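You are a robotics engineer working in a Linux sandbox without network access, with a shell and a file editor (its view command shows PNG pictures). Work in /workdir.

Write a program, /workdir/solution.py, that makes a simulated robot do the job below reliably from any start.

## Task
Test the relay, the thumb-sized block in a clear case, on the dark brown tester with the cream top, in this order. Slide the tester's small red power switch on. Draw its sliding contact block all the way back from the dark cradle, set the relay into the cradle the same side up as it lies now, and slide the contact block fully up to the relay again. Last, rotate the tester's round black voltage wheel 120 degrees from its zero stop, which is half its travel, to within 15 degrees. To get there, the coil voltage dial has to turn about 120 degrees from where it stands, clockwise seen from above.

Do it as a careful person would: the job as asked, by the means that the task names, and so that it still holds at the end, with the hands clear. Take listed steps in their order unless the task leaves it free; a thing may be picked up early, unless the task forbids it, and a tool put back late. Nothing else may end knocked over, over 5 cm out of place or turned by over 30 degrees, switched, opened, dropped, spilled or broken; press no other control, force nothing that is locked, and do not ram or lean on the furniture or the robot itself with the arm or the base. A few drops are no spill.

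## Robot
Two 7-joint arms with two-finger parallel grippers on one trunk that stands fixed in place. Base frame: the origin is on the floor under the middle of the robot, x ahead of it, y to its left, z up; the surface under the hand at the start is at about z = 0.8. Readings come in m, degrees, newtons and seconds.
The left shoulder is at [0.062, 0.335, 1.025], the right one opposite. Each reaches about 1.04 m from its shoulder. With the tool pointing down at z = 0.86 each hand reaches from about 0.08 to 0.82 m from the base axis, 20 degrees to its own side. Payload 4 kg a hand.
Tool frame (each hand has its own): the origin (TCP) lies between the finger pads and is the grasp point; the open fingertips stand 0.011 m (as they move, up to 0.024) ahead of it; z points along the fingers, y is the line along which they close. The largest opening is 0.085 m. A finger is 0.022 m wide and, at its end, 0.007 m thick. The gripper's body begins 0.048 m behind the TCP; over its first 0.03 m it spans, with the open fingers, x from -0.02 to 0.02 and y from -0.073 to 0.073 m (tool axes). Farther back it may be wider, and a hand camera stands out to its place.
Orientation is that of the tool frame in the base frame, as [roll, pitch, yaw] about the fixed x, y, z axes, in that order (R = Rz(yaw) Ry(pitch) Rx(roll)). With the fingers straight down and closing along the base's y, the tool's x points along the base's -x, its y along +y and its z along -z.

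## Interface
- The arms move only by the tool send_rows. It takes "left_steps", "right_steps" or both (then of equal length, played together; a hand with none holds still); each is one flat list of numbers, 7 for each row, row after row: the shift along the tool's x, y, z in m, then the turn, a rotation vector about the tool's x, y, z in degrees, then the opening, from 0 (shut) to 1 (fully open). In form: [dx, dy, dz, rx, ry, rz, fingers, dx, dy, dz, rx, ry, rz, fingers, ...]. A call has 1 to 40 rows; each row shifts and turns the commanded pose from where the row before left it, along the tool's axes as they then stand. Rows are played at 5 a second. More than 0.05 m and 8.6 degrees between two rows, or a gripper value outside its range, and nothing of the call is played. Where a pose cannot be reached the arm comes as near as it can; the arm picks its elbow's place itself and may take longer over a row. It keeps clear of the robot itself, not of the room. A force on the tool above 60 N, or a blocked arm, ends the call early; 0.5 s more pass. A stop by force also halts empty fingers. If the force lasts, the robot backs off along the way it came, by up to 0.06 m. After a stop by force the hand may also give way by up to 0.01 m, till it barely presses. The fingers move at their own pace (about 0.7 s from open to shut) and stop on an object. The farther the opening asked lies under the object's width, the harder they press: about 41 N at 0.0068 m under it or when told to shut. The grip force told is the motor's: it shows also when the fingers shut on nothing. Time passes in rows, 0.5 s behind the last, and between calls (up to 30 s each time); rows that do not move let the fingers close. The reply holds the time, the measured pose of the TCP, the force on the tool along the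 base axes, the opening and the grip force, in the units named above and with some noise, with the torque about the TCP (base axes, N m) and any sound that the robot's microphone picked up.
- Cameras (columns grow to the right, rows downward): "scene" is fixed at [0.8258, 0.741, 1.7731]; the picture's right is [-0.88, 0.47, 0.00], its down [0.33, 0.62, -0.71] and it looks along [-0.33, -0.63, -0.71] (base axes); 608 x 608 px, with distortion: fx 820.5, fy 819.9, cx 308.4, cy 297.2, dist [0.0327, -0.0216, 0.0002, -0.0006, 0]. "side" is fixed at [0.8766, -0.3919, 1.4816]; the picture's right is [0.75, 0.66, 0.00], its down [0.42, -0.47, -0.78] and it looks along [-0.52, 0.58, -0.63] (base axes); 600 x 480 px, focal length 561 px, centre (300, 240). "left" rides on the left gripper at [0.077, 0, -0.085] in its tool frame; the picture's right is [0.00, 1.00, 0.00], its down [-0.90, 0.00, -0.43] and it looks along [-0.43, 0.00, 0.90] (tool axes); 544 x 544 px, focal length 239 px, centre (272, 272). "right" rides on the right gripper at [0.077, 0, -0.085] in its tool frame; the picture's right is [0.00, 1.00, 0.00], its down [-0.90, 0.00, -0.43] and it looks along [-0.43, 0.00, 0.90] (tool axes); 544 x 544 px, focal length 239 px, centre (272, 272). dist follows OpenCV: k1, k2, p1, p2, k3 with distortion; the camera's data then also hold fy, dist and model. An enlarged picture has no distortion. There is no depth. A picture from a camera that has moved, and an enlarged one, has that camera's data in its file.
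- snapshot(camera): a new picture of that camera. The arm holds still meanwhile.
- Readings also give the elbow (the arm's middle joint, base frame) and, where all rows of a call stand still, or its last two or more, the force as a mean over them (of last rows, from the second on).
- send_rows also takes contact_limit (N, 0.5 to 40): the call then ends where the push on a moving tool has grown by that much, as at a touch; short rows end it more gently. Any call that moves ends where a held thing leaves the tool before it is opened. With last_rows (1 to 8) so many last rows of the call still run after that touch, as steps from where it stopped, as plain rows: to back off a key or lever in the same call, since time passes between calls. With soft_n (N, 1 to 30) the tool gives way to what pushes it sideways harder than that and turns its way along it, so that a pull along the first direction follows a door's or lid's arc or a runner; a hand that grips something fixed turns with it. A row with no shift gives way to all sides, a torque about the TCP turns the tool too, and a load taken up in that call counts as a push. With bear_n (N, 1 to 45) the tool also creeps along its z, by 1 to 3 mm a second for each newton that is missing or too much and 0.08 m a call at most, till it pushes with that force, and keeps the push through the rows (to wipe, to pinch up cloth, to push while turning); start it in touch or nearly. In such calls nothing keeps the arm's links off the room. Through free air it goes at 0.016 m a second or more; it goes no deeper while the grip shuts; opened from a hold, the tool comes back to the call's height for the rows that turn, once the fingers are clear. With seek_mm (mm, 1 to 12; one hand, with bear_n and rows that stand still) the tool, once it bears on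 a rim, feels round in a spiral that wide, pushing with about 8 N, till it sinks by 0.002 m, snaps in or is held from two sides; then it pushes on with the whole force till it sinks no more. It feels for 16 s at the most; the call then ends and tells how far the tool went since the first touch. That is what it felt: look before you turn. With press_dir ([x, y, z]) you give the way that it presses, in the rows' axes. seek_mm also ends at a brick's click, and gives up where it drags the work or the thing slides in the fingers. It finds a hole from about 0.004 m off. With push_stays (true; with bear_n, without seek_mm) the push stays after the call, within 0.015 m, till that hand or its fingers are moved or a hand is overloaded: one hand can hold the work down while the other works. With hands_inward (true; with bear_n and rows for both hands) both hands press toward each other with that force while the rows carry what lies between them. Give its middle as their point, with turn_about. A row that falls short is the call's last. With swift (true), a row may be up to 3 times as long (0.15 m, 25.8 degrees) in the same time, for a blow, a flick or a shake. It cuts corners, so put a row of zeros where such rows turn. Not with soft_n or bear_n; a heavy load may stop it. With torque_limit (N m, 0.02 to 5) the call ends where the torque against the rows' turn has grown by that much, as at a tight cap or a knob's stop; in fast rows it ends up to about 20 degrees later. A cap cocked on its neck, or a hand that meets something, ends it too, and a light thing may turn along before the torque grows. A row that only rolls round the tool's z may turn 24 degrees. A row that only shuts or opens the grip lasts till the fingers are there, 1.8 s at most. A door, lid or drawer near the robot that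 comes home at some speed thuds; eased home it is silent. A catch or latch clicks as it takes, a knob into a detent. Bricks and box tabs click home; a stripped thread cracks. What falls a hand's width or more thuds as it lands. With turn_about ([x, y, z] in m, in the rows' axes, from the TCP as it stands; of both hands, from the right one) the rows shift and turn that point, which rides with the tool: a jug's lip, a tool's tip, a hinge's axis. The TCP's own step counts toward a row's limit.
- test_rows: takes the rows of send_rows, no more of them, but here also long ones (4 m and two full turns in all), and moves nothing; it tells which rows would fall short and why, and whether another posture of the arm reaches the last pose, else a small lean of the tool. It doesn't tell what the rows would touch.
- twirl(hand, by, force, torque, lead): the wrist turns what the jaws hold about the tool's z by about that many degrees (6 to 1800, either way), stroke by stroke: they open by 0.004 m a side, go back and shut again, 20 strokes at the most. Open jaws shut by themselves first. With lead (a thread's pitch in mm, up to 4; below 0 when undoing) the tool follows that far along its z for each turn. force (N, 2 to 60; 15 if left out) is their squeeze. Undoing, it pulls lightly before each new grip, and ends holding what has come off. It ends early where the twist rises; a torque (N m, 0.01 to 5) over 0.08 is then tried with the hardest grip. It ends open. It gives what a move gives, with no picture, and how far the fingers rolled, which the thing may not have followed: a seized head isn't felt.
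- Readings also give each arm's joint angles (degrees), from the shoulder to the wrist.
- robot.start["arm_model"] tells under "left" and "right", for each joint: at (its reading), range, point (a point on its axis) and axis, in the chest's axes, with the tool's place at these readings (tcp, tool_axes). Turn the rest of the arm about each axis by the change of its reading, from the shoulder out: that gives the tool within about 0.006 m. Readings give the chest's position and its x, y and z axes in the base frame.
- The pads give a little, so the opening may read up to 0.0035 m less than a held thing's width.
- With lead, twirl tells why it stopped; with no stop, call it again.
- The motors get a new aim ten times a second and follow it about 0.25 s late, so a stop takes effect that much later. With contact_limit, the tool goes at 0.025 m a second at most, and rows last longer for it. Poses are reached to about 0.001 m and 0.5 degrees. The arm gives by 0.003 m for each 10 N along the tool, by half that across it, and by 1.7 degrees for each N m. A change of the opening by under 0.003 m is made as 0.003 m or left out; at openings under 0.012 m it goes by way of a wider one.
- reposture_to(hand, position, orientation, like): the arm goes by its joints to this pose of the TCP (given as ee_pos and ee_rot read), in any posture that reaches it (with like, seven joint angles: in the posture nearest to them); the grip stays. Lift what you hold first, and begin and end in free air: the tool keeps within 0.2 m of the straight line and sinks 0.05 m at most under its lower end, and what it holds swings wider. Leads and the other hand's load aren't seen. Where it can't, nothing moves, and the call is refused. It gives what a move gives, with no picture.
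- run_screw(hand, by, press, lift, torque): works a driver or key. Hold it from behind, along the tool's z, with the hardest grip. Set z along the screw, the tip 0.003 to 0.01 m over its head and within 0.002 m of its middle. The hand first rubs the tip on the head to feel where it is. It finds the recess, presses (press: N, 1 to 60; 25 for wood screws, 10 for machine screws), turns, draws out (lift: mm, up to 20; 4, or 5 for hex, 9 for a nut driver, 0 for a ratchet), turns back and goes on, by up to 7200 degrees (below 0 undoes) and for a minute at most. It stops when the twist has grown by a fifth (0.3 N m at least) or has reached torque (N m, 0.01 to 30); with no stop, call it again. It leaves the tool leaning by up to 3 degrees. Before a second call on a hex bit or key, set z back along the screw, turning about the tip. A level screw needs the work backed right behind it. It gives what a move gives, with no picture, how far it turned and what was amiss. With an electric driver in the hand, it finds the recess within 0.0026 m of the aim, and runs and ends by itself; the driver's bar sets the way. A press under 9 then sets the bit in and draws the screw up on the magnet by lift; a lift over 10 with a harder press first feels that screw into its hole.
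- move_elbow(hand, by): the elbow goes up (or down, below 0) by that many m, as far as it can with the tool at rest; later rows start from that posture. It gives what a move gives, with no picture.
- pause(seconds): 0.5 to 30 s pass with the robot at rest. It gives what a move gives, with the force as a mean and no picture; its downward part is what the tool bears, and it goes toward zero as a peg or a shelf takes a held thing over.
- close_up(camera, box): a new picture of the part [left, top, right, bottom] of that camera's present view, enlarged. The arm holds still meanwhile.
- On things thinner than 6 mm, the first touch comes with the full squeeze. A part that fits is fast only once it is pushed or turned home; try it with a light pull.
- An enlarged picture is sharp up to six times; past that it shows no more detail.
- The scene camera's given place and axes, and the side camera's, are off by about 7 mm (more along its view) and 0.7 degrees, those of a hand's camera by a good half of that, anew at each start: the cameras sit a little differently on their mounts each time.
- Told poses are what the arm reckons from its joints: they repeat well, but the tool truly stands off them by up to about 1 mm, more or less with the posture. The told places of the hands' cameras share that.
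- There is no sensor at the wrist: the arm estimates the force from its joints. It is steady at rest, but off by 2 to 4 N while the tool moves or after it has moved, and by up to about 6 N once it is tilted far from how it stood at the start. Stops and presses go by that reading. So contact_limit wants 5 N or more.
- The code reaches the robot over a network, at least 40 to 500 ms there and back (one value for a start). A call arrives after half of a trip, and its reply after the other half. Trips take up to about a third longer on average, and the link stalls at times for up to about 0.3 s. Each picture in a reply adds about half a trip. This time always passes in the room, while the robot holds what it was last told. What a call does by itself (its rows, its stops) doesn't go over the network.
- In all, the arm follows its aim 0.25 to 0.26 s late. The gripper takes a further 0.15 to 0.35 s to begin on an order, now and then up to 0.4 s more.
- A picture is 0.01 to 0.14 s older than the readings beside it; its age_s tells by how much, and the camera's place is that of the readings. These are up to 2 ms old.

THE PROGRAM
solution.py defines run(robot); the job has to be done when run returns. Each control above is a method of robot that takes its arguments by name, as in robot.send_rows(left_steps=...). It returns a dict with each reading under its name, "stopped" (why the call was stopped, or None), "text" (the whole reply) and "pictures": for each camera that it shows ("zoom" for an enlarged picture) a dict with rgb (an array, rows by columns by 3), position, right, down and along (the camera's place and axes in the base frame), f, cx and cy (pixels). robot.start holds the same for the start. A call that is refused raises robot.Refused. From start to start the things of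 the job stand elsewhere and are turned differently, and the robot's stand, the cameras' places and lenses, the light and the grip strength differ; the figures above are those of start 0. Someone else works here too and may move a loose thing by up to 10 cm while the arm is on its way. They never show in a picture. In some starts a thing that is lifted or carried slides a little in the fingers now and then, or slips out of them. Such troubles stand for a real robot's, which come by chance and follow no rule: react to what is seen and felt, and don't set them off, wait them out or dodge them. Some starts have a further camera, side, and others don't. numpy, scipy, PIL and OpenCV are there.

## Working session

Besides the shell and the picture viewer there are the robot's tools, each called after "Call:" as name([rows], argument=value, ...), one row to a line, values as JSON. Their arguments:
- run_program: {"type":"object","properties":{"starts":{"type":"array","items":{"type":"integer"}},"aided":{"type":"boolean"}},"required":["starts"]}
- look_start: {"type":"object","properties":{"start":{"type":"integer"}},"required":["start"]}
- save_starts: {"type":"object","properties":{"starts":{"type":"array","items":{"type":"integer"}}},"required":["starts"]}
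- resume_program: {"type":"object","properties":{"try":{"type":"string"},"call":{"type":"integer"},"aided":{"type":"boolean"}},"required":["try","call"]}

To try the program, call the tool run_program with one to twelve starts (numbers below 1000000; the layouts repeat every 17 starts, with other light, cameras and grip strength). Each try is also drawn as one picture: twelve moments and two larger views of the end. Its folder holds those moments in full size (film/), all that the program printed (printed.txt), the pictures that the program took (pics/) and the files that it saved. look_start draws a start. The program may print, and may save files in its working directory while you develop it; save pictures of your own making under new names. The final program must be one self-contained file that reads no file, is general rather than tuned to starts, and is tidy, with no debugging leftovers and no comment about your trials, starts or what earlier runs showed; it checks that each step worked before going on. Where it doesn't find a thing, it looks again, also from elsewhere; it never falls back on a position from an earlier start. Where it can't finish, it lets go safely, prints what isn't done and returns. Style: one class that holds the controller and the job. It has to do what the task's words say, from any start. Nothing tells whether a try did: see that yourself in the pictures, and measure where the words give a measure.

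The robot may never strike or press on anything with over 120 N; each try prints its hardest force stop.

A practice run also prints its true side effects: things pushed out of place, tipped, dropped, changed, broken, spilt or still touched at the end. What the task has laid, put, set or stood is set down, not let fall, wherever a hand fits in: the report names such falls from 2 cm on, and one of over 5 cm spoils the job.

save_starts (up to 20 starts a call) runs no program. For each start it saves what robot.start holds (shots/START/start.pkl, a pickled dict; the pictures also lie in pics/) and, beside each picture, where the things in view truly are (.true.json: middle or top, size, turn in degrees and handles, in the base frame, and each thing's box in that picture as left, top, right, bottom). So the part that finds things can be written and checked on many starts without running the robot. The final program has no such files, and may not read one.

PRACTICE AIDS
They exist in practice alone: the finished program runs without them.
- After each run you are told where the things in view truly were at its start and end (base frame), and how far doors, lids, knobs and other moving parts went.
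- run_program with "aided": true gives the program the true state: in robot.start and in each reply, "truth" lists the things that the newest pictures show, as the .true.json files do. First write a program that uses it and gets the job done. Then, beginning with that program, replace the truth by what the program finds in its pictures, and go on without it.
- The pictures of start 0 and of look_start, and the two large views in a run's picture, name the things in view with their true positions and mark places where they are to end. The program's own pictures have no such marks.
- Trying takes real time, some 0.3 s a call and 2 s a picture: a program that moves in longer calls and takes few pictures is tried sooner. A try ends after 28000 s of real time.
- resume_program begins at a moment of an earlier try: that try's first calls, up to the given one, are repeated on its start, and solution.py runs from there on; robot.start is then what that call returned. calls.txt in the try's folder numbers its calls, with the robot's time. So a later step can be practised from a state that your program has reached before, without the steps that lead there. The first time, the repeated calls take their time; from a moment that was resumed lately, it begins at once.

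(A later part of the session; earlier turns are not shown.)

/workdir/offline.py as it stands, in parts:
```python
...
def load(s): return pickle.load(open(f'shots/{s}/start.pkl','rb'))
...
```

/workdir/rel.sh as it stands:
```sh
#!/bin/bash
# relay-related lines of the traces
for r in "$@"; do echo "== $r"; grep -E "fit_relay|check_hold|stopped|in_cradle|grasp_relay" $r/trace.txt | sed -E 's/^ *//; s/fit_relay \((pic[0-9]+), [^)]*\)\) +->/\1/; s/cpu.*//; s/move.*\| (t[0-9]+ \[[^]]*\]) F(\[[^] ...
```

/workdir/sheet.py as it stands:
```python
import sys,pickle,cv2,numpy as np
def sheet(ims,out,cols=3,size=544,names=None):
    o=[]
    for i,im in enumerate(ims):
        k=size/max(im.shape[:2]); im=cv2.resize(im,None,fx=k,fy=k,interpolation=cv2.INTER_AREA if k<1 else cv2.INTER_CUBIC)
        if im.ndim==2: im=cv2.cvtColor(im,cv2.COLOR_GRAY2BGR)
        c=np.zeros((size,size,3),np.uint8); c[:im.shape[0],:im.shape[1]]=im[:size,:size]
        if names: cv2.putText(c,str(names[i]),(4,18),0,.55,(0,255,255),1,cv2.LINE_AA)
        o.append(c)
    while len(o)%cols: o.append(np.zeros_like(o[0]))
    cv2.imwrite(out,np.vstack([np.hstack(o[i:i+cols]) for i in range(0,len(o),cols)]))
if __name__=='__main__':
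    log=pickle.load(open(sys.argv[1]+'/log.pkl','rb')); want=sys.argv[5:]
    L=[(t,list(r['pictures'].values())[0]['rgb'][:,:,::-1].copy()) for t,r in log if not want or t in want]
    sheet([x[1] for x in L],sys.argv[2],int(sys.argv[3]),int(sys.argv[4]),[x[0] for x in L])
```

Call:
run_program(starts=[101,102,103,104,105,106,107,108,109])

```text
start 101: the program ran to its end; ended at 152 s after 88 calls; force stops 0; side effects: none; picture: runs/014_start101/film.png
truly, at the start (base frame, m): relay tester power switch middle [0.564, 0.088, 0.845], slid to 0.0 (shut 0.0, open 0.012); contact block middle [0.617, 0.128, 0.855], slid to 0.0195 (shut 0.0, open 0.02); clear relay middle [0.282, 0.037, 0.81], turned -61.0 degrees; relay cradle top [0.588, 0.128, 0.841], turned -90.0 degrees; coil voltage dial middle [0.584, 0.032, 0.846], turned to 0.0 degrees (shut 0.0, open 240.0); chip tester test key middle [0.568, -0.238, 0.84], slid to -0.0 (shut 0.0, open 0.002); test socket lid middle [0.613, -0.244, 0.853], turned to -0.0 degrees (shut 0.0, open 105.0); chip tester power switch middle [0.567, -0.306, 0.845], slid to 0.0 (shut 0.0, open 0.012); spare memory chip middle [0.524, -0.118, 0.806], turned -90.0 degrees; spare memory chip middle [0.55, -0.118, 0.806], turned -98.0 degrees; spare memory chip middle [0.576, -0.118, 0.806], turned -82.0 degrees; chip tester middle [0.595, -0.28, 0.828], turned -90.0 degrees; chip tray middle [0.55, -0.09, 0.805], turned -90.0 degrees; window EPROM middle [0.523, -0.068, 0.806], turned -94.0 degrees; window EPROM middle [0.55, -0.068, 0.806], turned -89.0 degrees; window EPROM middle [0.577, -0.068, 0.806], turned -94.0 degrees
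truly, at the end (base frame, m): relay tester power switch middle [0.564, 0.076, 0.845], slid to 0.012 (shut 0.0, open 0.012); contact block middle [0.617, 0.128, 0.855], slid to 0.0194 (shut 0.0, open 0.02); clear relay middle [0.585, 0.128, 0.851], turned -90.0 degrees; relay cradle top [0.588, 0.128, 0.841], turned -90.0 degrees; coil voltage dial middle [0.584, 0.032, 0.846], turned to 119.3 degrees (shut 0.0, open 240.0); sprung relay contacts middle [0.608, 0.127, 0.852], slid to 0.0018 (shut 0.0, open 0.004); relay tester middle [0.594, 0.08, 0.822], turned -90.0 degrees; window EPROM middle [0.577, -0.068, 0.806], turned -94.0 degrees; window EPROM middle [0.55, -0.068, 0.806], turned -89.0 degrees; window EPROM middle [0.523, -0.068, 0.806], turned -94.0 degrees; chip tray middle [0.55, -0.09, 0.805], turned -90.0 degrees; spare memory chip middle [0.576, -0.118, 0.806], turned -82.0 degrees; spare memory chip middle [0.55, -0.118, 0.806], turned -98.0 degrees; UV eraser start key middle [0.807, -0.058, 0.874], slid to -0.0 (shut 0.0, open 0.002); spare memory chip middle [0.524, -0.118, 0.806], turned -90.0 degrees; red scrap tray middle [0.85, 0.145, 0.813], turned -90.0 degrees
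truly, parts that move: relay tester power switch slides from 0 (shut) to 12 (open) mm: 0 at the start, 0 to 12 on the way, 12 at the end; contact block slides from 0 (shut) to 20 (open) mm: 19.5 at the start, -0 to 19.5 on the way, 19.4 at the end; coil voltage dial turns from 0 (shut) to 240 (open) degrees: 0 at the start, 0 to 119.3 on the way, 119.3 at the end; chip tester test key slides from 0 (shut) to 2 (open) mm: -0 at the start, -0 to -0 on the way, -0 at the end; test socket lid turns from 0 (shut) to 105 (open) degrees: -0 at the start, -0 to -0 on the way, -0 at the end; chip tester power switch slides from 0 (shut) to 12 (open) mm: 0 at the start, 0 to 0 on the way, 0 at the end; sprung relay contacts slides from 0 (shut) to 4 (open) mm: -0 at the start, -0 to 1.9 on the way, 1.8 at the end; UV eraser start key slides from 0 (shut) to 2 (open) mm: -0 at the start, -0 to -0 on the way, -0 at the end
The relay is in the tester, the power is on and the dial is set.

start 102: the program ran to its end; ended at 192 s after 98 calls; force stops 0; side effects: none; picture: runs/014_start102/film.png
truly, at the start (base frame, m): relay tester power switch middle [0.614, 0.088, 0.845], slid to 0.0 (shut 0.0, open 0.012); contact block middle [0.667, 0.128, 0.855], slid to 0.0195 (shut 0.0, open 0.02); clear relay middle [0.323, -0.064, 0.81], turned -83.0 degrees; relay cradle top [0.638, 0.128, 0.841], turned -90.0 degrees; coil voltage dial middle [0.634, 0.032, 0.846], turned to 0.0 degrees (shut 0.0, open 240.0); sprung relay contacts middle [0.656, 0.127, 0.852], slid to -0.0 (shut 0.0, open 0.004); spare memory chip middle [0.574, -0.118, 0.806], turned -90.0 degrees; window EPROM middle [0.573, -0.068, 0.806], turned -94.0 degrees; relay tester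 middle [0.644, 0.08, 0.822], turned -90.0 degrees; spare memory chip middle [0.6, -0.118, 0.806], turned -98.0 degrees; window EPROM middle [0.6, -0.068, 0.806], turned -89.0 degrees; chip tray middle [0.6, -0.09, 0.805], turned -90.0 degrees; chip tester test key middle [0.618, -0.238, 0.84], slid to -0.0 (shut 0.0, open 0.002); spare memory chip middle [0.626, -0.118, 0.806], turned -82.0 degrees; window EPROM middle [0.627, -0.068, 0.806], turned -94.0 degrees; test socket lid middle [0.663, -0.244, 0.853], turned to -0.0 degrees (shut 0.0, open 105.0)
truly, at the end (base frame, m): relay tester power switch middle [0.614, 0.076, 0.845], slid to 0.012 (shut 0.0, open 0.012); contact block middle [0.667, 0.128, 0.855], slid to 0.0194 (shut 0.0, open 0.02); clear relay middle [0.635, 0.127, 0.851], turned -90.0 degrees; relay cradle top [0.638, 0.128, 0.841], turned -90.0 degrees; coil voltage dial middle [0.634, 0.032, 0.846], turned to 120.8 degrees (shut 0.0, open 240.0); sprung relay contacts middle [0.658, 0.127, 0.852], slid to 0.0018 (shut 0.0, open 0.004); relay tester middle [0.644, 0.08, 0.822], turned -90.0 degrees; window EPROM middle [0.627, -0.068, 0.806], turned -94.0 degrees; window EPROM middle [0.6, -0.068, 0.806], turned -89.0 degrees; window EPROM middle [0.573, -0.068, 0.806], turned -94.0 degrees; chip tray middle [0.6, -0.09, 0.805], turned -90.0 degrees; spare memory chip middle [0.626, -0.118, 0.806], turned -82.0 degrees; spare memory chip middle [0.6, -0.118, 0.806], turned -98.0 degrees; UV eraser start key middle [0.857, -0.058, 0.874], slid to -0.0 (shut 0.0, open 0.002); spare memory chip middle [0.574, -0.118, 0.806], turned -90.0 degrees; red scrap tray middle [0.9, 0.145, 0.813], turned -90.0 degrees
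truly, parts that move: relay tester power switch slides from 0 (shut) to 12 (open) mm: 0 at the start, 0 to 12 on the way, 12 at the end; contact block slides from 0 (shut) to 20 (open) mm: 19.5 at the start, -0 to 19.5 on the way, 19.4 at the end; coil voltage dial turns from 0 (shut) to 240 (open) degrees: 0 at the start, 0 to 120.8 on the way, 120.8 at the end; sprung relay contacts slides from 0 (shut) to 4 (open) mm: -0 at the start, -0 to 1.9 on the way, 1.8 at the end; chip tester test key slides from 0 (shut) to 2 (open) mm: -0 at the start, -0 to -0 on the way, -0 at the end; test socket lid turns from 0 (shut) to 105 (open) degrees: -0 at the start, -0 to -0 on the way, -0 at the end; chip tester power switch slides from 0 (shut) to 12 (open) mm: 0 at the start, 0 to 0 on the way, 0 at the end; UV eraser start key slides from 0 (shut) to 2 (open) mm: -0 at the start, -0 to -0 on the way, -0 at the end
The relay is in the tester, the power is on and the dial is set.

start 103: the program ran to its end; ended at 144 s after 87 calls; force stops 0; side effects: none; picture: runs/014_start103/film.png
truly, at the start (base frame, m): relay tester power switch middle [0.564, 0.088, 0.845], slid to 0.0 (shut 0.0, open 0.012); contact block middle [0.617, 0.128, 0.855], slid to 0.0195 (shut 0.0, open 0.02); clear relay middle [0.294, 0.049, 0.81], turned 170.0 degrees; relay cradle top [0.588, 0.128, 0.841], turned -90.0 degrees; coil voltage dial middle [0.584, 0.032, 0.846], turned to 0.0 degrees (shut 0.0, open 240.0); window EPROM middle [0.523, -0.068, 0.806], turned -94.0 degrees; spare memory chip middle [0.524, -0.118, 0.806], turned -90.0 degrees; spare memory chip middle [0.55, -0.118, 0.806], turned -98.0 degrees; window EPROM middle [0.55, -0.068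, 0.806], turned -89.0 degrees; chip tray middle [0.55, -0.09, 0.805], turned -90.0 degrees; chip tester test key middle [0.568, -0.238, 0.84], slid to -0.0 (shut 0.0, open 0.002); spare memory chip middle [0.576, -0.118, 0.806], turned -82.0 degrees; window EPROM middle [0.577, -0.068, 0.806], turned -94.0 degrees; test socket lid middle [0.613, -0.244, 0.853], turned to -0.0 degrees (shut 0.0, open 105.0); chip tester power switch middle [0.567, -0.306, 0.845], slid to 0.0 (shut 0.0, open 0.012); relay tester middle [0.594, 0.08, 0.822], turned -90.0 degrees
truly, at the end (base frame, m): relay tester power switch middle [0.564, 0.076, 0.845], slid to 0.012 (shut 0.0, open 0.012); contact block middle [0.617, 0.128, 0.855], slid to 0.0194 (shut 0.0, open 0.02); clear relay middle [0.585, 0.128, 0.851], turned -90.0 degrees; relay cradle top [0.588, 0.128, 0.841], turned -90.0 degrees; coil voltage dial middle [0.584, 0.032, 0.846], turned to 119.9 degrees (shut 0.0, open 240.0); sprung relay contacts middle [0.608, 0.127, 0.852], slid to 0.0018 (shut 0.0, open 0.004); relay tester middle [0.594, 0.08, 0.822], turned -90.0 degrees; window EPROM middle [0.577, -0.068, 0.806], turned -94.0 degrees; window EPROM middle [0.55, -0.068, 0.806], turned -89.0 degrees; window EPROM middle [0.523, -0.068, 0.806], turned -94.0 degrees; chip tray middle [0.55, -0.09, 0.805], turned -90.0 degrees; spare memory chip middle [0.576, -0.118, 0.806], turned -82.0 degrees; spare memory chip middle [0.55, -0.118, 0.806], turned -98.0 degrees; spare memory chip middle [0.524, -0.118, 0.806], turned -90.0 degrees; red scrap tray middle [0.85, 0.145, 0.813], turned -90.0 degrees; relay tester cord middle [0.874, 0.056, 0.816]
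truly, parts that move: relay tester power switch slides from 0 (shut) to 12 (open) mm: 0 at the start, 0 to 12 on the way, 12 at the end; contact block slides from 0 (shut) to 20 (open) mm: 19.5 at the start, -0 to 19.5 on the way, 19.4 at the end; coil voltage dial turns from 0 (shut) to 240 (open) degrees: 0 at the start, 0 to 120.1 on the way, 119.9 at the end; chip tester test key slides from 0 (shut) to 2 (open) mm: -0 at the start, -0 to -0 on the way, -0 at the end; test socket lid turns from 0 (shut) to 105 (open) degrees: -0 at the start, -0 to -0 on the way, -0 at the end; chip tester power switch slides from 0 (shut) to 12 (open) mm: 0 at the start, 0 to 0 on the way, 0 at the end; sprung relay contacts slides from 0 (shut) to 4 (open) mm: -0 at the start, -0 to 1.9 on the way, 1.8 at the end; UV eraser start key slides from 0 (shut) to 2 (open) mm: -0 at the start, -0 to -0 on the way, -0 at the end
The relay is in the tester, the power is on and the dial is set.

start 104: the program ran to its end; ended at 151 s after 97 calls; force stops 0; side effects: none; picture: runs/014_start104/film.png
truly, at the start (base frame, m): relay tester power switch middle [0.564, 0.088, 0.845], slid to 0.0 (shut 0.0, open 0.012); contact block middle [0.617, 0.128, 0.855], slid to 0.0195 (shut 0.0, open 0.02); clear relay middle [0.419, -0.161, 0.81], turned 166.0 degrees; relay cradle top [0.588, 0.128, 0.841], turned -90.0 degrees; coil voltage dial middle [0.584, 0.032, 0.846], turned to 0.0 degrees (shut 0.0, open 240.0); chip tester test key middle [0.568, -0.238, 0.84], slid to -0.0 (shut 0.0, open 0.002); test socket lid middle [0.613, -0.244, 0.853], turned to -0.0 degrees (shut 0.0, open 105.0); chip tester power switch middle [0.567, -0.306, 0.845],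 slid to 0.0 (shut 0.0, open 0.012); spare memory chip middle [0.524, -0.118, 0.806], turned -90.0 degrees; spare memory chip middle [0.55, -0.118, 0.806], turned -98.0 degrees; chip tester middle [0.595, -0.28, 0.828], turned -90.0 degrees; spare memory chip middle [0.576, -0.118, 0.806], turned -82.0 degrees; chip tray middle [0.55, -0.09, 0.805], turned -90.0 degrees; window EPROM middle [0.523, -0.068, 0.806], turned -94.0 degrees; window EPROM middle [0.55, -0.068, 0.806], turned -89.0 degrees; window EPROM middle [0.577, -0.068, 0.806], turned -94.0 degrees
truly, at the end (base frame, m): relay tester power switch middle [0.564, 0.076, 0.845], slid to 0.012 (shut 0.0, open 0.012); contact block middle [0.617, 0.128, 0.855], slid to 0.0192 (shut 0.0, open 0.02); clear relay middle [0.585, 0.129, 0.851], turned -90.0 degrees; relay cradle top [0.588, 0.128, 0.841], turned -90.0 degrees; coil voltage dial middle [0.584, 0.032, 0.846], turned to 119.2 degrees (shut 0.0, open 240.0); sprung relay contacts middle [0.608, 0.127, 0.852], slid to 0.0016 (shut 0.0, open 0.004); relay tester middle [0.594, 0.08, 0.822], turned -90.0 degrees; window EPROM middle [0.577, -0.068, 0.806], turned -94.0 degrees; window EPROM middle [0.55, -0.068, 0.806], turned -89.0 degrees; window EPROM middle [0.523, -0.068, 0.806], turned -94.0 degrees; chip tray middle [0.55, -0.09, 0.805], turned -90.0 degrees; spare memory chip middle [0.576, -0.118, 0.806], turned -82.0 degrees; spare memory chip middle [0.55, -0.118, 0.806], turned -98.0 degrees; spare memory chip middle [0.524, -0.118, 0.806], turned -90.0 degrees; red scrap tray middle [0.85, 0.145, 0.813], turned -90.0 degrees; relay tester cord middle [0.874, 0.056, 0.816]
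truly, parts that move: relay tester power switch slides from 0 (shut) to 12 (open) mm: 0 at the start, 0 to 12 on the way, 12 at the end; contact block slides from 0 (shut) to 20 (open) mm: 19.5 at the start, -0 to 19.5 on the way, 19.2 at the end; coil voltage dial turns from 0 (shut) to 240 (open) degrees: 0 at the start, 0 to 119.2 on the way, 119.2 at the end; chip tester test key slides from 0 (shut) to 2 (open) mm: -0 at the start, -0 to -0 on the way, -0 at the end; test socket lid turns from 0 (shut) to 105 (open) degrees: -0 at the start, -0 to -0 on the way, -0 at the end; chip tester power switch slides from 0 (shut) to 12 (open) mm: 0 at the start, 0 to 0 on the way, 0 at the end; sprung relay contacts slides from 0 (shut) to 4 (open) mm: -0 at the start, -0 to 1.7 on the way, 1.6 at the end; UV eraser start key slides from 0 (shut) to 2 (open) mm: -0 at the start, -0 to -0 on the way, -0 at the end
The relay is in the tester, the power is on and the dial is set.

start 105: the program ran to its end; ended at 149 s after 97 calls; force stops 0; side effects: none; picture: runs/014_start105/film.png
truly, at the start (base frame, m): relay tester power switch middle [0.619, 0.108, 0.845], slid to 0.0 (shut 0.0, open 0.012); contact block middle [0.628, 0.173, 0.855], slid to 0.0195 (shut 0.0, open 0.02); clear relay middle [0.514, -0.176, 0.81], turned 10.0 degrees; relay cradle top [0.608, 0.153, 0.841], turned -45.0 degrees; coil voltage dial middle [0.673, 0.082, 0.846], turned to 0.0 degrees (shut 0.0, open 240.0); sprung relay contacts middle [0.621, 0.165, 0.852], slid to -0.0 (shut 0.0, open 0.004)
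truly, at the end (base frame, m): relay tester power switch middle [0.628, 0.099, 0.845], slid to 0.012 (shut 0.0, open 0.012); contact block middle [0.628, 0.173, 0.855], slid to 0.0194 (shut 0.0, open 0.02); clear relay middle [0.606, 0.151, 0.851], turned -45.0 degrees; relay cradle top [0.608, 0.153, 0.841], turned -45.0 degrees; coil voltage dial middle [0.673, 0.082, 0.846], turned to 120.8 degrees (shut 0.0, open 240.0); sprung relay contacts middle [0.622, 0.166, 0.852], slid to 0.0018 (shut 0.0, open 0.004); relay tester middle [0.646, 0.123, 0.822], turned -45.0 degrees; window EPROM middle [0.739, 0.007, 0.806], turned -48.0 degrees; window EPROM middle [0.72, -0.012, 0.806], turned -44.0 degrees; window EPROM middle [0.701, -0.032, 0.806], turned -49.0 degrees; chip tray middle [0.735, -0.028, 0.805], turned -45.0 degrees; spare memory chip middle [0.774, -0.029, 0.806], turned -37.0 degrees; spare memory chip middle [0.755, -0.048, 0.806], turned -53.0 degrees; UV eraser start key middle [0.894, 0.176, 0.874], slid to -0.0 (shut 0.0, open 0.002); spare memory chip middle [0.737, -0.066, 0.806], turned -45.0 degrees; red scrap tray middle [0.781, 0.35, 0.813], turned -45.0 degrees
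truly, parts that move: relay tester power switch slides from 0 (shut) to 12 (open) mm: 0 at the start, 0 to 12 on the way, 12 at the end; contact block slides from 0 (shut) to 20 (open) mm: 19.5 at the start, -0 to 19.5 on the way, 19.4 at the end; coil voltage dial turns from 0 (shut) to 240 (open) degrees: 0 at the start, 0 to 120.8 on the way, 120.8 at the end; sprung relay contacts slides from 0 (shut) to 4 (open) mm: -0 at the start, -0 to 1.9 on the way, 1.8 at the end; UV eraser start key slides from 0 (shut) to 2 (open) mm: -0 at the start, -0 to -0 on the way, -0 at the end; UV eraser power switch slides from 0 (shut) to 12 (open) mm: 0 at the start, 0 to 0 on the way, 0 at the end; eraser drawer slides from 0 (shut) to 100 (open) mm: 0 at the start, 0 to 0 on the way, 0 at the end; chip tester test key slides from 0 (shut) to 2 (open) mm: -0 at the start, -0 to -0 on the way, -0 at the end
The relay is in the tester, the power is on and the dial is set.

start 106: the program ran to its end; ended at 180 s after 88 calls; force stops 0; side effects: none; picture: runs/014_start106/film.png
truly, at the start (base frame, m): relay tester power switch middle [0.564, 0.088, 0.845], slid to 0.0 (shut 0.0, open 0.012); contact block middle [0.617, 0.128, 0.855], slid to 0.0195 (shut 0.0, open 0.02); clear relay middle [0.28, 0.101, 0.81], turned 153.0 degrees; relay cradle top [0.588, 0.128, 0.841], turned -90.0 degrees; coil voltage dial middle [0.584, 0.032, 0.846], turned to 0.0 degrees (shut 0.0, open 240.0); chip tester test key middle [0.568, -0.238, 0.84], slid to -0.0 (shut 0.0, open 0.002); test socket lid middle [0.613, -0.244, 0.853], turned to -0.0 degrees (shut 0.0, open 105.0); chip tester power switch middle [0.567, -0.306, 0.845], slid to 0.0 (shut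 0.0, open 0.012); spare memory chip middle [0.524, -0.118, 0.806], turned -90.0 degrees; spare memory chip middle [0.55, -0.118, 0.806], turned -98.0 degrees; spare memory chip middle [0.576, -0.118, 0.806], turned -82.0 degrees; chip tester middle [0.595, -0.28, 0.828], turned -90.0 degrees; chip tray middle [0.55, -0.09, 0.805], turned -90.0 degrees; window EPROM middle [0.523, -0.068, 0.806], turned -94.0 degrees; window EPROM middle [0.55, -0.068, 0.806], turned -89.0 degrees; window EPROM middle [0.577, -0.068, 0.806], turned -94.0 degrees
truly, at the end (base frame, m): relay tester power switch middle [0.564, 0.076, 0.845], slid to 0.012 (shut 0.0, open 0.012); contact block middle [0.617, 0.128, 0.855], slid to 0.0194 (shut 0.0, open 0.02); clear relay middle [0.585, 0.127, 0.851], turned -90.0 degrees; relay cradle top [0.588, 0.128, 0.841], turned -90.0 degrees; coil voltage dial middle [0.584, 0.032, 0.846], turned to 119.9 degrees (shut 0.0, open 240.0); sprung relay contacts middle [0.608, 0.127, 0.852], slid to 0.0018 (shut 0.0, open 0.004); relay tester middle [0.594, 0.08, 0.822], turned -90.0 degrees; window EPROM middle [0.577, -0.068, 0.806], turned -94.0 degrees; window EPROM middle [0.55, -0.068, 0.806], turned -89.0 degrees; window EPROM middle [0.523, -0.068, 0.806], turned -94.0 degrees; chip tray middle [0.55, -0.09, 0.805], turned -90.0 degrees; spare memory chip middle [0.576, -0.118, 0.806], turned -82.0 degrees; spare memory chip middle [0.55, -0.118, 0.806], turned -98.0 degrees; spare memory chip middle [0.524, -0.118, 0.806], turned -90.0 degrees; red scrap tray middle [0.85, 0.145, 0.813], turned -90.0 degrees; relay tester cord middle [0.874, 0.056, 0.816]
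truly, parts that move: relay tester power switch slides from 0 (shut) to 12 (open) mm: 0 at the start, 0 to 12 on the way, 12 at the end; contact block slides from 0 (shut) to 20 (open) mm: 19.5 at the start, -0 to 19.5 on the way, 19.4 at the end; coil voltage dial turns from 0 (shut) to 240 (open) degrees: 0 at the start, 0 to 119.9 on the way, 119.9 at the end; chip tester test key slides from 0 (shut) to 2 (open) mm: -0 at the start, -0 to -0 on the way, -0 at the end; test socket lid turns from 0 (shut) to 105 (open) degrees: -0 at the start, -0 to -0 on the way, -0 at the end; chip tester power switch slides from 0 (shut) to 12 (open) mm: 0 at the start, 0 to 0 on the way, 0 at the end; sprung relay contacts slides from 0 (shut) to 4 (open) mm: -0 at the start, -0 to 1.9 on the way, 1.8 at the end; UV eraser start key slides from 0 (shut) to 2 (open) mm: -0 at the start, -0 to -0 on the way, -0 at the end
The relay is in the tester, the power is on and the dial is set.

start 107: the program ran to its end; ended at 168 s after 96 calls; force stops 0; side effects: none; picture: runs/014_start107/film.png
truly, at the start (base frame, m): relay tester power switch middle [0.564, 0.088, 0.845], slid to 0.0 (shut 0.0, open 0.012); contact block middle [0.617, 0.128, 0.855], slid to 0.0195 (shut 0.0, open 0.02); clear relay middle [0.335, -0.002, 0.81], turned 137.0 degrees; relay cradle top [0.588, 0.128, 0.841], turned -90.0 degrees; coil voltage dial middle [0.584, 0.032, 0.846], turned to 0.0 degrees (shut 0.0, open 240.0); chip tester test key middle [0.568, -0.238, 0.84], slid to -0.0 (shut 0.0, open 0.002); test socket lid middle [0.613, -0.244, 0.853], turned to -0.0 degrees (shut 0.0, open 105.0); chip tester power switch middle [0.567, -0.306, 0.845],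 slid to 0.0 (shut 0.0, open 0.012); chip tester middle [0.595, -0.28, 0.828], turned -90.0 degrees; spare memory chip middle [0.524, -0.118, 0.806], turned -90.0 degrees; spare memory chip middle [0.55, -0.118, 0.806], turned -98.0 degrees; spare memory chip middle [0.576, -0.118, 0.806], turned -82.0 degrees; chip tray middle [0.55, -0.09, 0.805], turned -90.0 degrees; window EPROM middle [0.523, -0.068, 0.806], turned -94.0 degrees; window EPROM middle [0.55, -0.068, 0.806], turned -89.0 degrees; window EPROM middle [0.577, -0.068, 0.806], turned -94.0 degrees
truly, at the end (base frame, m): relay tester power switch middle [0.564, 0.076, 0.845], slid to 0.012 (shut 0.0, open 0.012); contact block middle [0.617, 0.128, 0.855], slid to 0.0194 (shut 0.0, open 0.02); clear relay middle [0.585, 0.127, 0.851], turned -90.0 degrees; relay cradle top [0.588, 0.128, 0.841], turned -90.0 degrees; coil voltage dial middle [0.584, 0.032, 0.846], turned to 119.9 degrees (shut 0.0, open 240.0); sprung relay contacts middle [0.608, 0.127, 0.852], slid to 0.0018 (shut 0.0, open 0.004); relay tester middle [0.594, 0.08, 0.822], turned -90.0 degrees; window EPROM middle [0.577, -0.068, 0.806], turned -94.0 degrees; window EPROM middle [0.55, -0.068, 0.806], turned -89.0 degrees; window EPROM middle [0.523, -0.068, 0.806], turned -94.0 degrees; chip tray middle [0.55, -0.09, 0.805], turned -90.0 degrees; spare memory chip middle [0.576, -0.118, 0.806], turned -82.0 degrees; spare memory chip middle [0.55, -0.118, 0.806], turned -98.0 degrees; spare memory chip middle [0.524, -0.118, 0.806], turned -90.0 degrees; red scrap tray middle [0.85, 0.145, 0.813], turned -90.0 degrees; relay tester cord middle [0.874, 0.056, 0.816]
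truly, parts that move: relay tester power switch slides from 0 (shut) to 12 (open) mm: 0 at the start, 0 to 12 on the way, 12 at the end; contact block slides from 0 (shut) to 20 (open) mm: 19.5 at the start, -0 to 19.5 on the way, 19.4 at the end; coil voltage dial turns from 0 (shut) to 240 (open) degrees: 0 at the start, 0 to 119.9 on the way, 119.9 at the end; chip tester test key slides from 0 (shut) to 2 (open) mm: -0 at the start, -0 to -0 on the way, -0 at the end; test socket lid turns from 0 (shut) to 105 (open) degrees: -0 at the start, -0 to -0 on the way, -0 at the end; chip tester power switch slides from 0 (shut) to 12 (open) mm: 0 at the start, 0 to 0 on the way, 0 at the end; sprung relay contacts slides from 0 (shut) to 4 (open) mm: -0 at the start, -0 to 1.9 on the way, 1.8 at the end; UV eraser start key slides from 0 (shut) to 2 (open) mm: -0 at the start, -0 to -0 on the way, -0 at the end
The relay is in the tester, the power is on and the dial is set.

start 108: the program ran to its end; ended at 159 s after 97 calls; force stops 0; side effects: none; picture: runs/014_start108/film.png
truly, at the start (base frame, m): relay tester power switch middle [0.564, 0.088, 0.845], slid to 0.0 (shut 0.0, open 0.012); contact block middle [0.617, 0.128, 0.855], slid to 0.0195 (shut 0.0, open 0.02); clear relay middle [0.326, -0.05, 0.81], turned -83.0 degrees; relay cradle top [0.588, 0.128, 0.841], turned -90.0 degrees; coil voltage dial middle [0.584, 0.032, 0.846], turned to 0.0 degrees (shut 0.0, open 240.0); chip tester test key middle [0.568, -0.238, 0.84], slid to -0.0 (shut 0.0, open 0.002); test socket lid middle [0.613, -0.244, 0.853], turned to -0.0 degrees (shut 0.0, open 105.0); chip tester power switch middle [0.567, -0.306, 0.845],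 slid to 0.0 (shut 0.0, open 0.012); spare memory chip middle [0.524, -0.118, 0.806], turned -90.0 degrees; spare memory chip middle [0.55, -0.118, 0.806], turned -98.0 degrees; chip tester middle [0.595, -0.28, 0.828], turned -90.0 degrees; spare memory chip middle [0.576, -0.118, 0.806], turned -82.0 degrees; chip tray middle [0.55, -0.09, 0.805], turned -90.0 degrees; window EPROM middle [0.523, -0.068, 0.806], turned -94.0 degrees; window EPROM middle [0.55, -0.068, 0.806], turned -89.0 degrees; window EPROM middle [0.577, -0.068, 0.806], turned -94.0 degrees
truly, at the end (base frame, m): relay tester power switch middle [0.564, 0.076, 0.845], slid to 0.012 (shut 0.0, open 0.012); contact block middle [0.617, 0.128, 0.855], slid to 0.0194 (shut 0.0, open 0.02); clear relay middle [0.585, 0.128, 0.851], turned -90.0 degrees; relay cradle top [0.588, 0.128, 0.841], turned -90.0 degrees; coil voltage dial middle [0.584, 0.032, 0.846], turned to 119.3 degrees (shut 0.0, open 240.0); sprung relay contacts middle [0.607, 0.127, 0.852], slid to 0.0018 (shut 0.0, open 0.004); relay tester middle [0.594, 0.08, 0.822], turned -90.0 degrees; window EPROM middle [0.577, -0.068, 0.806], turned -94.0 degrees; window EPROM middle [0.55, -0.068, 0.806], turned -89.0 degrees; window EPROM middle [0.523, -0.068, 0.806], turned -94.0 degrees; chip tray middle [0.55, -0.09, 0.805], turned -90.0 degrees; spare memory chip middle [0.576, -0.118, 0.806], turned -82.0 degrees; spare memory chip middle [0.55, -0.118, 0.806], turned -98.0 degrees; spare memory chip middle [0.524, -0.118, 0.806], turned -90.0 degrees; red scrap tray middle [0.85, 0.145, 0.813], turned -90.0 degrees; relay tester cord middle [0.874, 0.056, 0.816]
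truly, parts that move: relay tester power switch slides from 0 (shut) to 12 (open) mm: 0 at the start, 0 to 12 on the way, 12 at the end; contact block slides from 0 (shut) to 20 (open) mm: 19.5 at the start, -0 to 19.5 on the way, 19.4 at the end; coil voltage dial turns from 0 (shut) to 240 (open) degrees: 0 at the start, 0 to 119.3 on the way, 119.3 at the end; chip tester test key slides from 0 (shut) to 2 (open) mm: -0 at the start, -0 to -0 on the way, -0 at the end; test socket lid turns from 0 (shut) to 105 (open) degrees: -0 at the start, -0 to -0 on the way, -0 at the end; chip tester power switch slides from 0 (shut) to 12 (open) mm: 0 at the start, 0 to 0 on the way, 0 at the end; sprung relay contacts slides from 0 (shut) to 4 (open) mm: -0 at the start, -0 to 1.9 on the way, 1.8 at the end; UV eraser start key slides from 0 (shut) to 2 (open) mm: -0 at the start, -0 to -0 on the way, -0 at the end
The relay is in the tester, the power is on and the dial is set.

start 109: the program ran to its end; ended at 158 s after 90 calls; force stops 0; side effects: none; picture: runs/014_start109/film.png
truly, at the start (base frame, m): relay tester power switch middle [0.564, 0.088, 0.845], slid to 0.0 (shut 0.0, open 0.012); contact block middle [0.617, 0.128, 0.855], slid to 0.0195 (shut 0.0, open 0.02); clear relay middle [0.414, 0.064, 0.81], turned -104.0 degrees; relay cradle top [0.588, 0.128, 0.841], turned -90.0 degrees; coil voltage dial middle [0.584, 0.032, 0.846], turned to 0.0 degrees (shut 0.0, open 240.0); window EPROM middle [0.523, -0.068, 0.806], turned -94.0 degrees; spare memory chip middle [0.524, -0.118, 0.806], turned -90.0 degrees; window EPROM middle [0.55, -0.068, 0.806], turned -89.0 degrees; spare memory chip middle [0.55, -0.118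, 0.806], turned -98.0 degrees; chip tray middle [0.55, -0.09, 0.805], turned -90.0 degrees; window EPROM middle [0.577, -0.068, 0.806], turned -94.0 degrees; spare memory chip middle [0.576, -0.118, 0.806], turned -82.0 degrees; chip tester test key middle [0.568, -0.238, 0.84], slid to -0.0 (shut 0.0, open 0.002); test socket lid middle [0.613, -0.244, 0.853], turned to -0.0 degrees (shut 0.0, open 105.0); relay tester middle [0.594, 0.08, 0.822], turned -90.0 degrees; sprung relay contacts middle [0.606, 0.127, 0.852], slid to -0.0 (shut 0.0, open 0.004)
truly, at the end (base frame, m): relay tester power switch middle [0.564, 0.076, 0.845], slid to 0.012 (shut 0.0, open 0.012); contact block middle [0.617, 0.128, 0.855], slid to 0.0194 (shut 0.0, open 0.02); clear relay middle [0.585, 0.128, 0.851], turned -90.0 degrees; relay cradle top [0.588, 0.128, 0.841], turned -90.0 degrees; coil voltage dial middle [0.584, 0.032, 0.846], turned to 119.4 degrees (shut 0.0, open 240.0); sprung relay contacts middle [0.608, 0.127, 0.852], slid to 0.0018 (shut 0.0, open 0.004); relay tester middle [0.594, 0.08, 0.822], turned -90.0 degrees; window EPROM middle [0.577, -0.068, 0.806], turned -94.0 degrees; window EPROM middle [0.55, -0.068, 0.806], turned -89.0 degrees; window EPROM middle [0.523, -0.068, 0.806], turned -94.0 degrees; chip tray middle [0.55, -0.09, 0.805], turned -90.0 degrees; spare memory chip middle [0.576, -0.118, 0.806], turned -82.0 degrees; spare memory chip middle [0.55, -0.118, 0.806], turned -98.0 degrees; spare memory chip middle [0.524, -0.118, 0.806], turned -90.0 degrees; red scrap tray middle [0.85, 0.145, 0.813], turned -90.0 degrees; relay tester cord middle [0.874, 0.056, 0.816]
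truly, parts that move: relay tester power switch slides from 0 (shut) to 12 (open) mm: 0 at the start, 0 to 12 on the way, 12 at the end; contact block slides from 0 (shut) to 20 (open) mm: 19.5 at the start, -0 to 19.5 on the way, 19.4 at the end; coil voltage dial turns from 0 (shut) to 240 (open) degrees: 0 at the start, 0 to 119.4 on the way, 119.4 at the end; chip tester test key slides from 0 (shut) to 2 (open) mm: -0 at the start, -0 to -0 on the way, -0 at the end; test socket lid turns from 0 (shut) to 105 (open) degrees: -0 at the start, -0 to -0 on the way, -0 at the end; sprung relay contacts slides from 0 (shut) to 4 (open) mm: -0 at the start, -0 to 1.9 on the way, 1.8 at the end; chip tester power switch slides from 0 (shut) to 12 (open) mm: 0 at the start, 0 to 0 on the way, 0 at the end; UV eraser start key slides from 0 (shut) to 2 (open) mm: -0 at the start, -0 to -0 on the way, -0 at the end
Stopped: the relay hasn't stayed in the cradle. Not done: the last check.
```

```bash
cd /workdir && ./rel.sh runs/014_start109 | tail -12; tail -12 runs/014_start109/trace.txt | cut -c1-200; ./rel.sh runs/014_start104 | tail -12;  grep -l "left the tool" runs/014_*/trace.txt; python3 offline.py runs/014_start109 3 420 $(python3 -c "
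import pickle;n=len(pickle.load(open('runs/014_start109/log.pkl','rb')));print(n-5,n-2,n-1)")
```

```text
check_hold ()  -> True  | held [-2.3 0.0 -30.7 y180.0 p-0.0] 
pic16 (0.7454066, [489.1 127.2 847.5 y-0.2 p1.7])  
check_hold ()  -> True  | held [-2.0 0.0 -30.9 y180.0 p1.6] 
pic17 (0.6780254, [588.1 128.3 848.2 y-0.7 p1.2])  
check_hold ()  -> True  | held [-1.8 0.0 -31.0 y180.0 p1.2] 
t104 [588.0 127.0 870.9 y179.8 p0.0] [-0.6, 1.3, 0.9] w0.0265 stopped in row 9 (left hand): the force on the tool changed by as much as was asked; the
pic18 (0.7751631, [591.8 127.2 840.6 y0.0 p-3.4])  
pic18 (0.5485375, [584.0 127.3 840.6 y-0.0 p-0.0])  
in_cradle ([591.8 127.2 840.6 y0.0 p-3.4])  -> True  
pic22 (0.8200833, [583.6 126.6 842.3 y-0.6 p-0.0])  
pic22 (0.5233598, [577.1 127.1 840.6 y0.6 p-0.0])  
in_cradle ([583.6 126.6 842.3 y-0.6 p-0.0])  -> False  
set_dial ()  -> None  
slider_position (pic21, [599.6 79.5 837.6 y-0.3 p-0.0], power switch)  -> 0.0118  
slider_position (pic21, [599.6 79.5 837.6 y-0.3 p-0.0], contact block)  -> 0.01895  
set_elbow (1.4)  -> None  | t150 [629.6 78.9 952.8 y-0.1 p-0.0] F[-0.1, 1.6, -0.4] w0.0850 g0 el[0.35 0.22 1.31] q[ 21  48  -8  50   6  82 154]  
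move ([0.5879 0.1273 0.9126], 0.01347)  -> True  | t152 [588.1 127.3 913.0 y-0.1 p-0.1] F[-0.3, 1.2, 0.7] w0.0850 g0 el[0.33 0.26 1.34] q[ 16  42  -9  71   6  68 155]  
fit_relay (pic22, [591.8 127.2 840.6 y-0.0 p-0.0], (22, 22, 1, 180, 1, 1))  -> (0.8200833, [583.6 126.6 842.3 y-0.6 p-0.0])  cpu1.2
fit_relay (pic22, [591.8 127.2 840.6 y-180.0 p-0.0], (22, 22, 0, 180, 0, 0))  -> (0.5233598, [577.1 127.1 840.6 y0.6 p-0.0])  cpu0.6
in_cradle ([583.6 126.6 842.3 y-0.6 p-0.0])  -> False  
 grip (0.085)  -> 0.085  | t156 [588.2 127.2 912.9 y-0.1 p-0.1] F[-0.5, 1.4, 0.9] w0.0850 g0 el[0.33 0.26 1.34] q[ 16  42  -9  71   6  68 155]  
release ()  -> None  
set_elbow (1.4)  -> None  | t157 [588.1 127.2 912.9 y-0.1 p-0.1] F[-0.3, 1.3, 1.0] w0.0850 g0 el[0.33 0.26 1.34] q[ 16  42  -9  71   6  68 155]  
move ([0.588  0.1273 0.9876]) {'step': '0.015', 'rest': '0'} -> True  | t158 [587.9 127.1 987.7 y-0.1 p-0.1] F[0.5, 2.9, -0.3] w0.0850 g0 el[0.31 0.26 1.36] q[ 16  38 -10  63   6  79 155]  
check_hold ()  -> True  | held [-2.4 0.0 -30.5 y-180.0 p-1.2] 
pic16 (0.7558289, [490.1 128.4 848.7 y0.0 p-0.1])  
check_hold ()  -> True  | held [-2.5 0.0 -30.3 y-180.0 p-0.1] 
pic17 (0.66018534, [589.5 128.2 848.2 y0.0 p-0.7])  
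check_hold ()  -> True  | held [-2.4 0.0 -30.6 y-180.0 p-0.7] 
t102 [587.1 128.8 870.7 y180.0 p0.1] [-0.5, 0.7, 0.7] w0.0264 stopped in row 11 (left hand): the force on the tool changed by as much as was asked; th
pic18 (0.6870278, [590.9 129.7 842.1 y-0.0 p-1.2])  
pic18 (0.511634, [583.3 129.0 841.5 y-0.0 p-0.0])  
in_cradle ([590.9 129.7 842.1 y-0.0 p-1.2])  -> True  
pic22 (0.84524786, [586.5 128.9 840.3 y-0.4 p-1.9])  
pic22 (0.5569701, [577.8 129.4 841.5 y-0.7 p-0.0])  
in_cradle ([586.5 128.9 840.3 y-0.4 p-1.9])  -> True  
```

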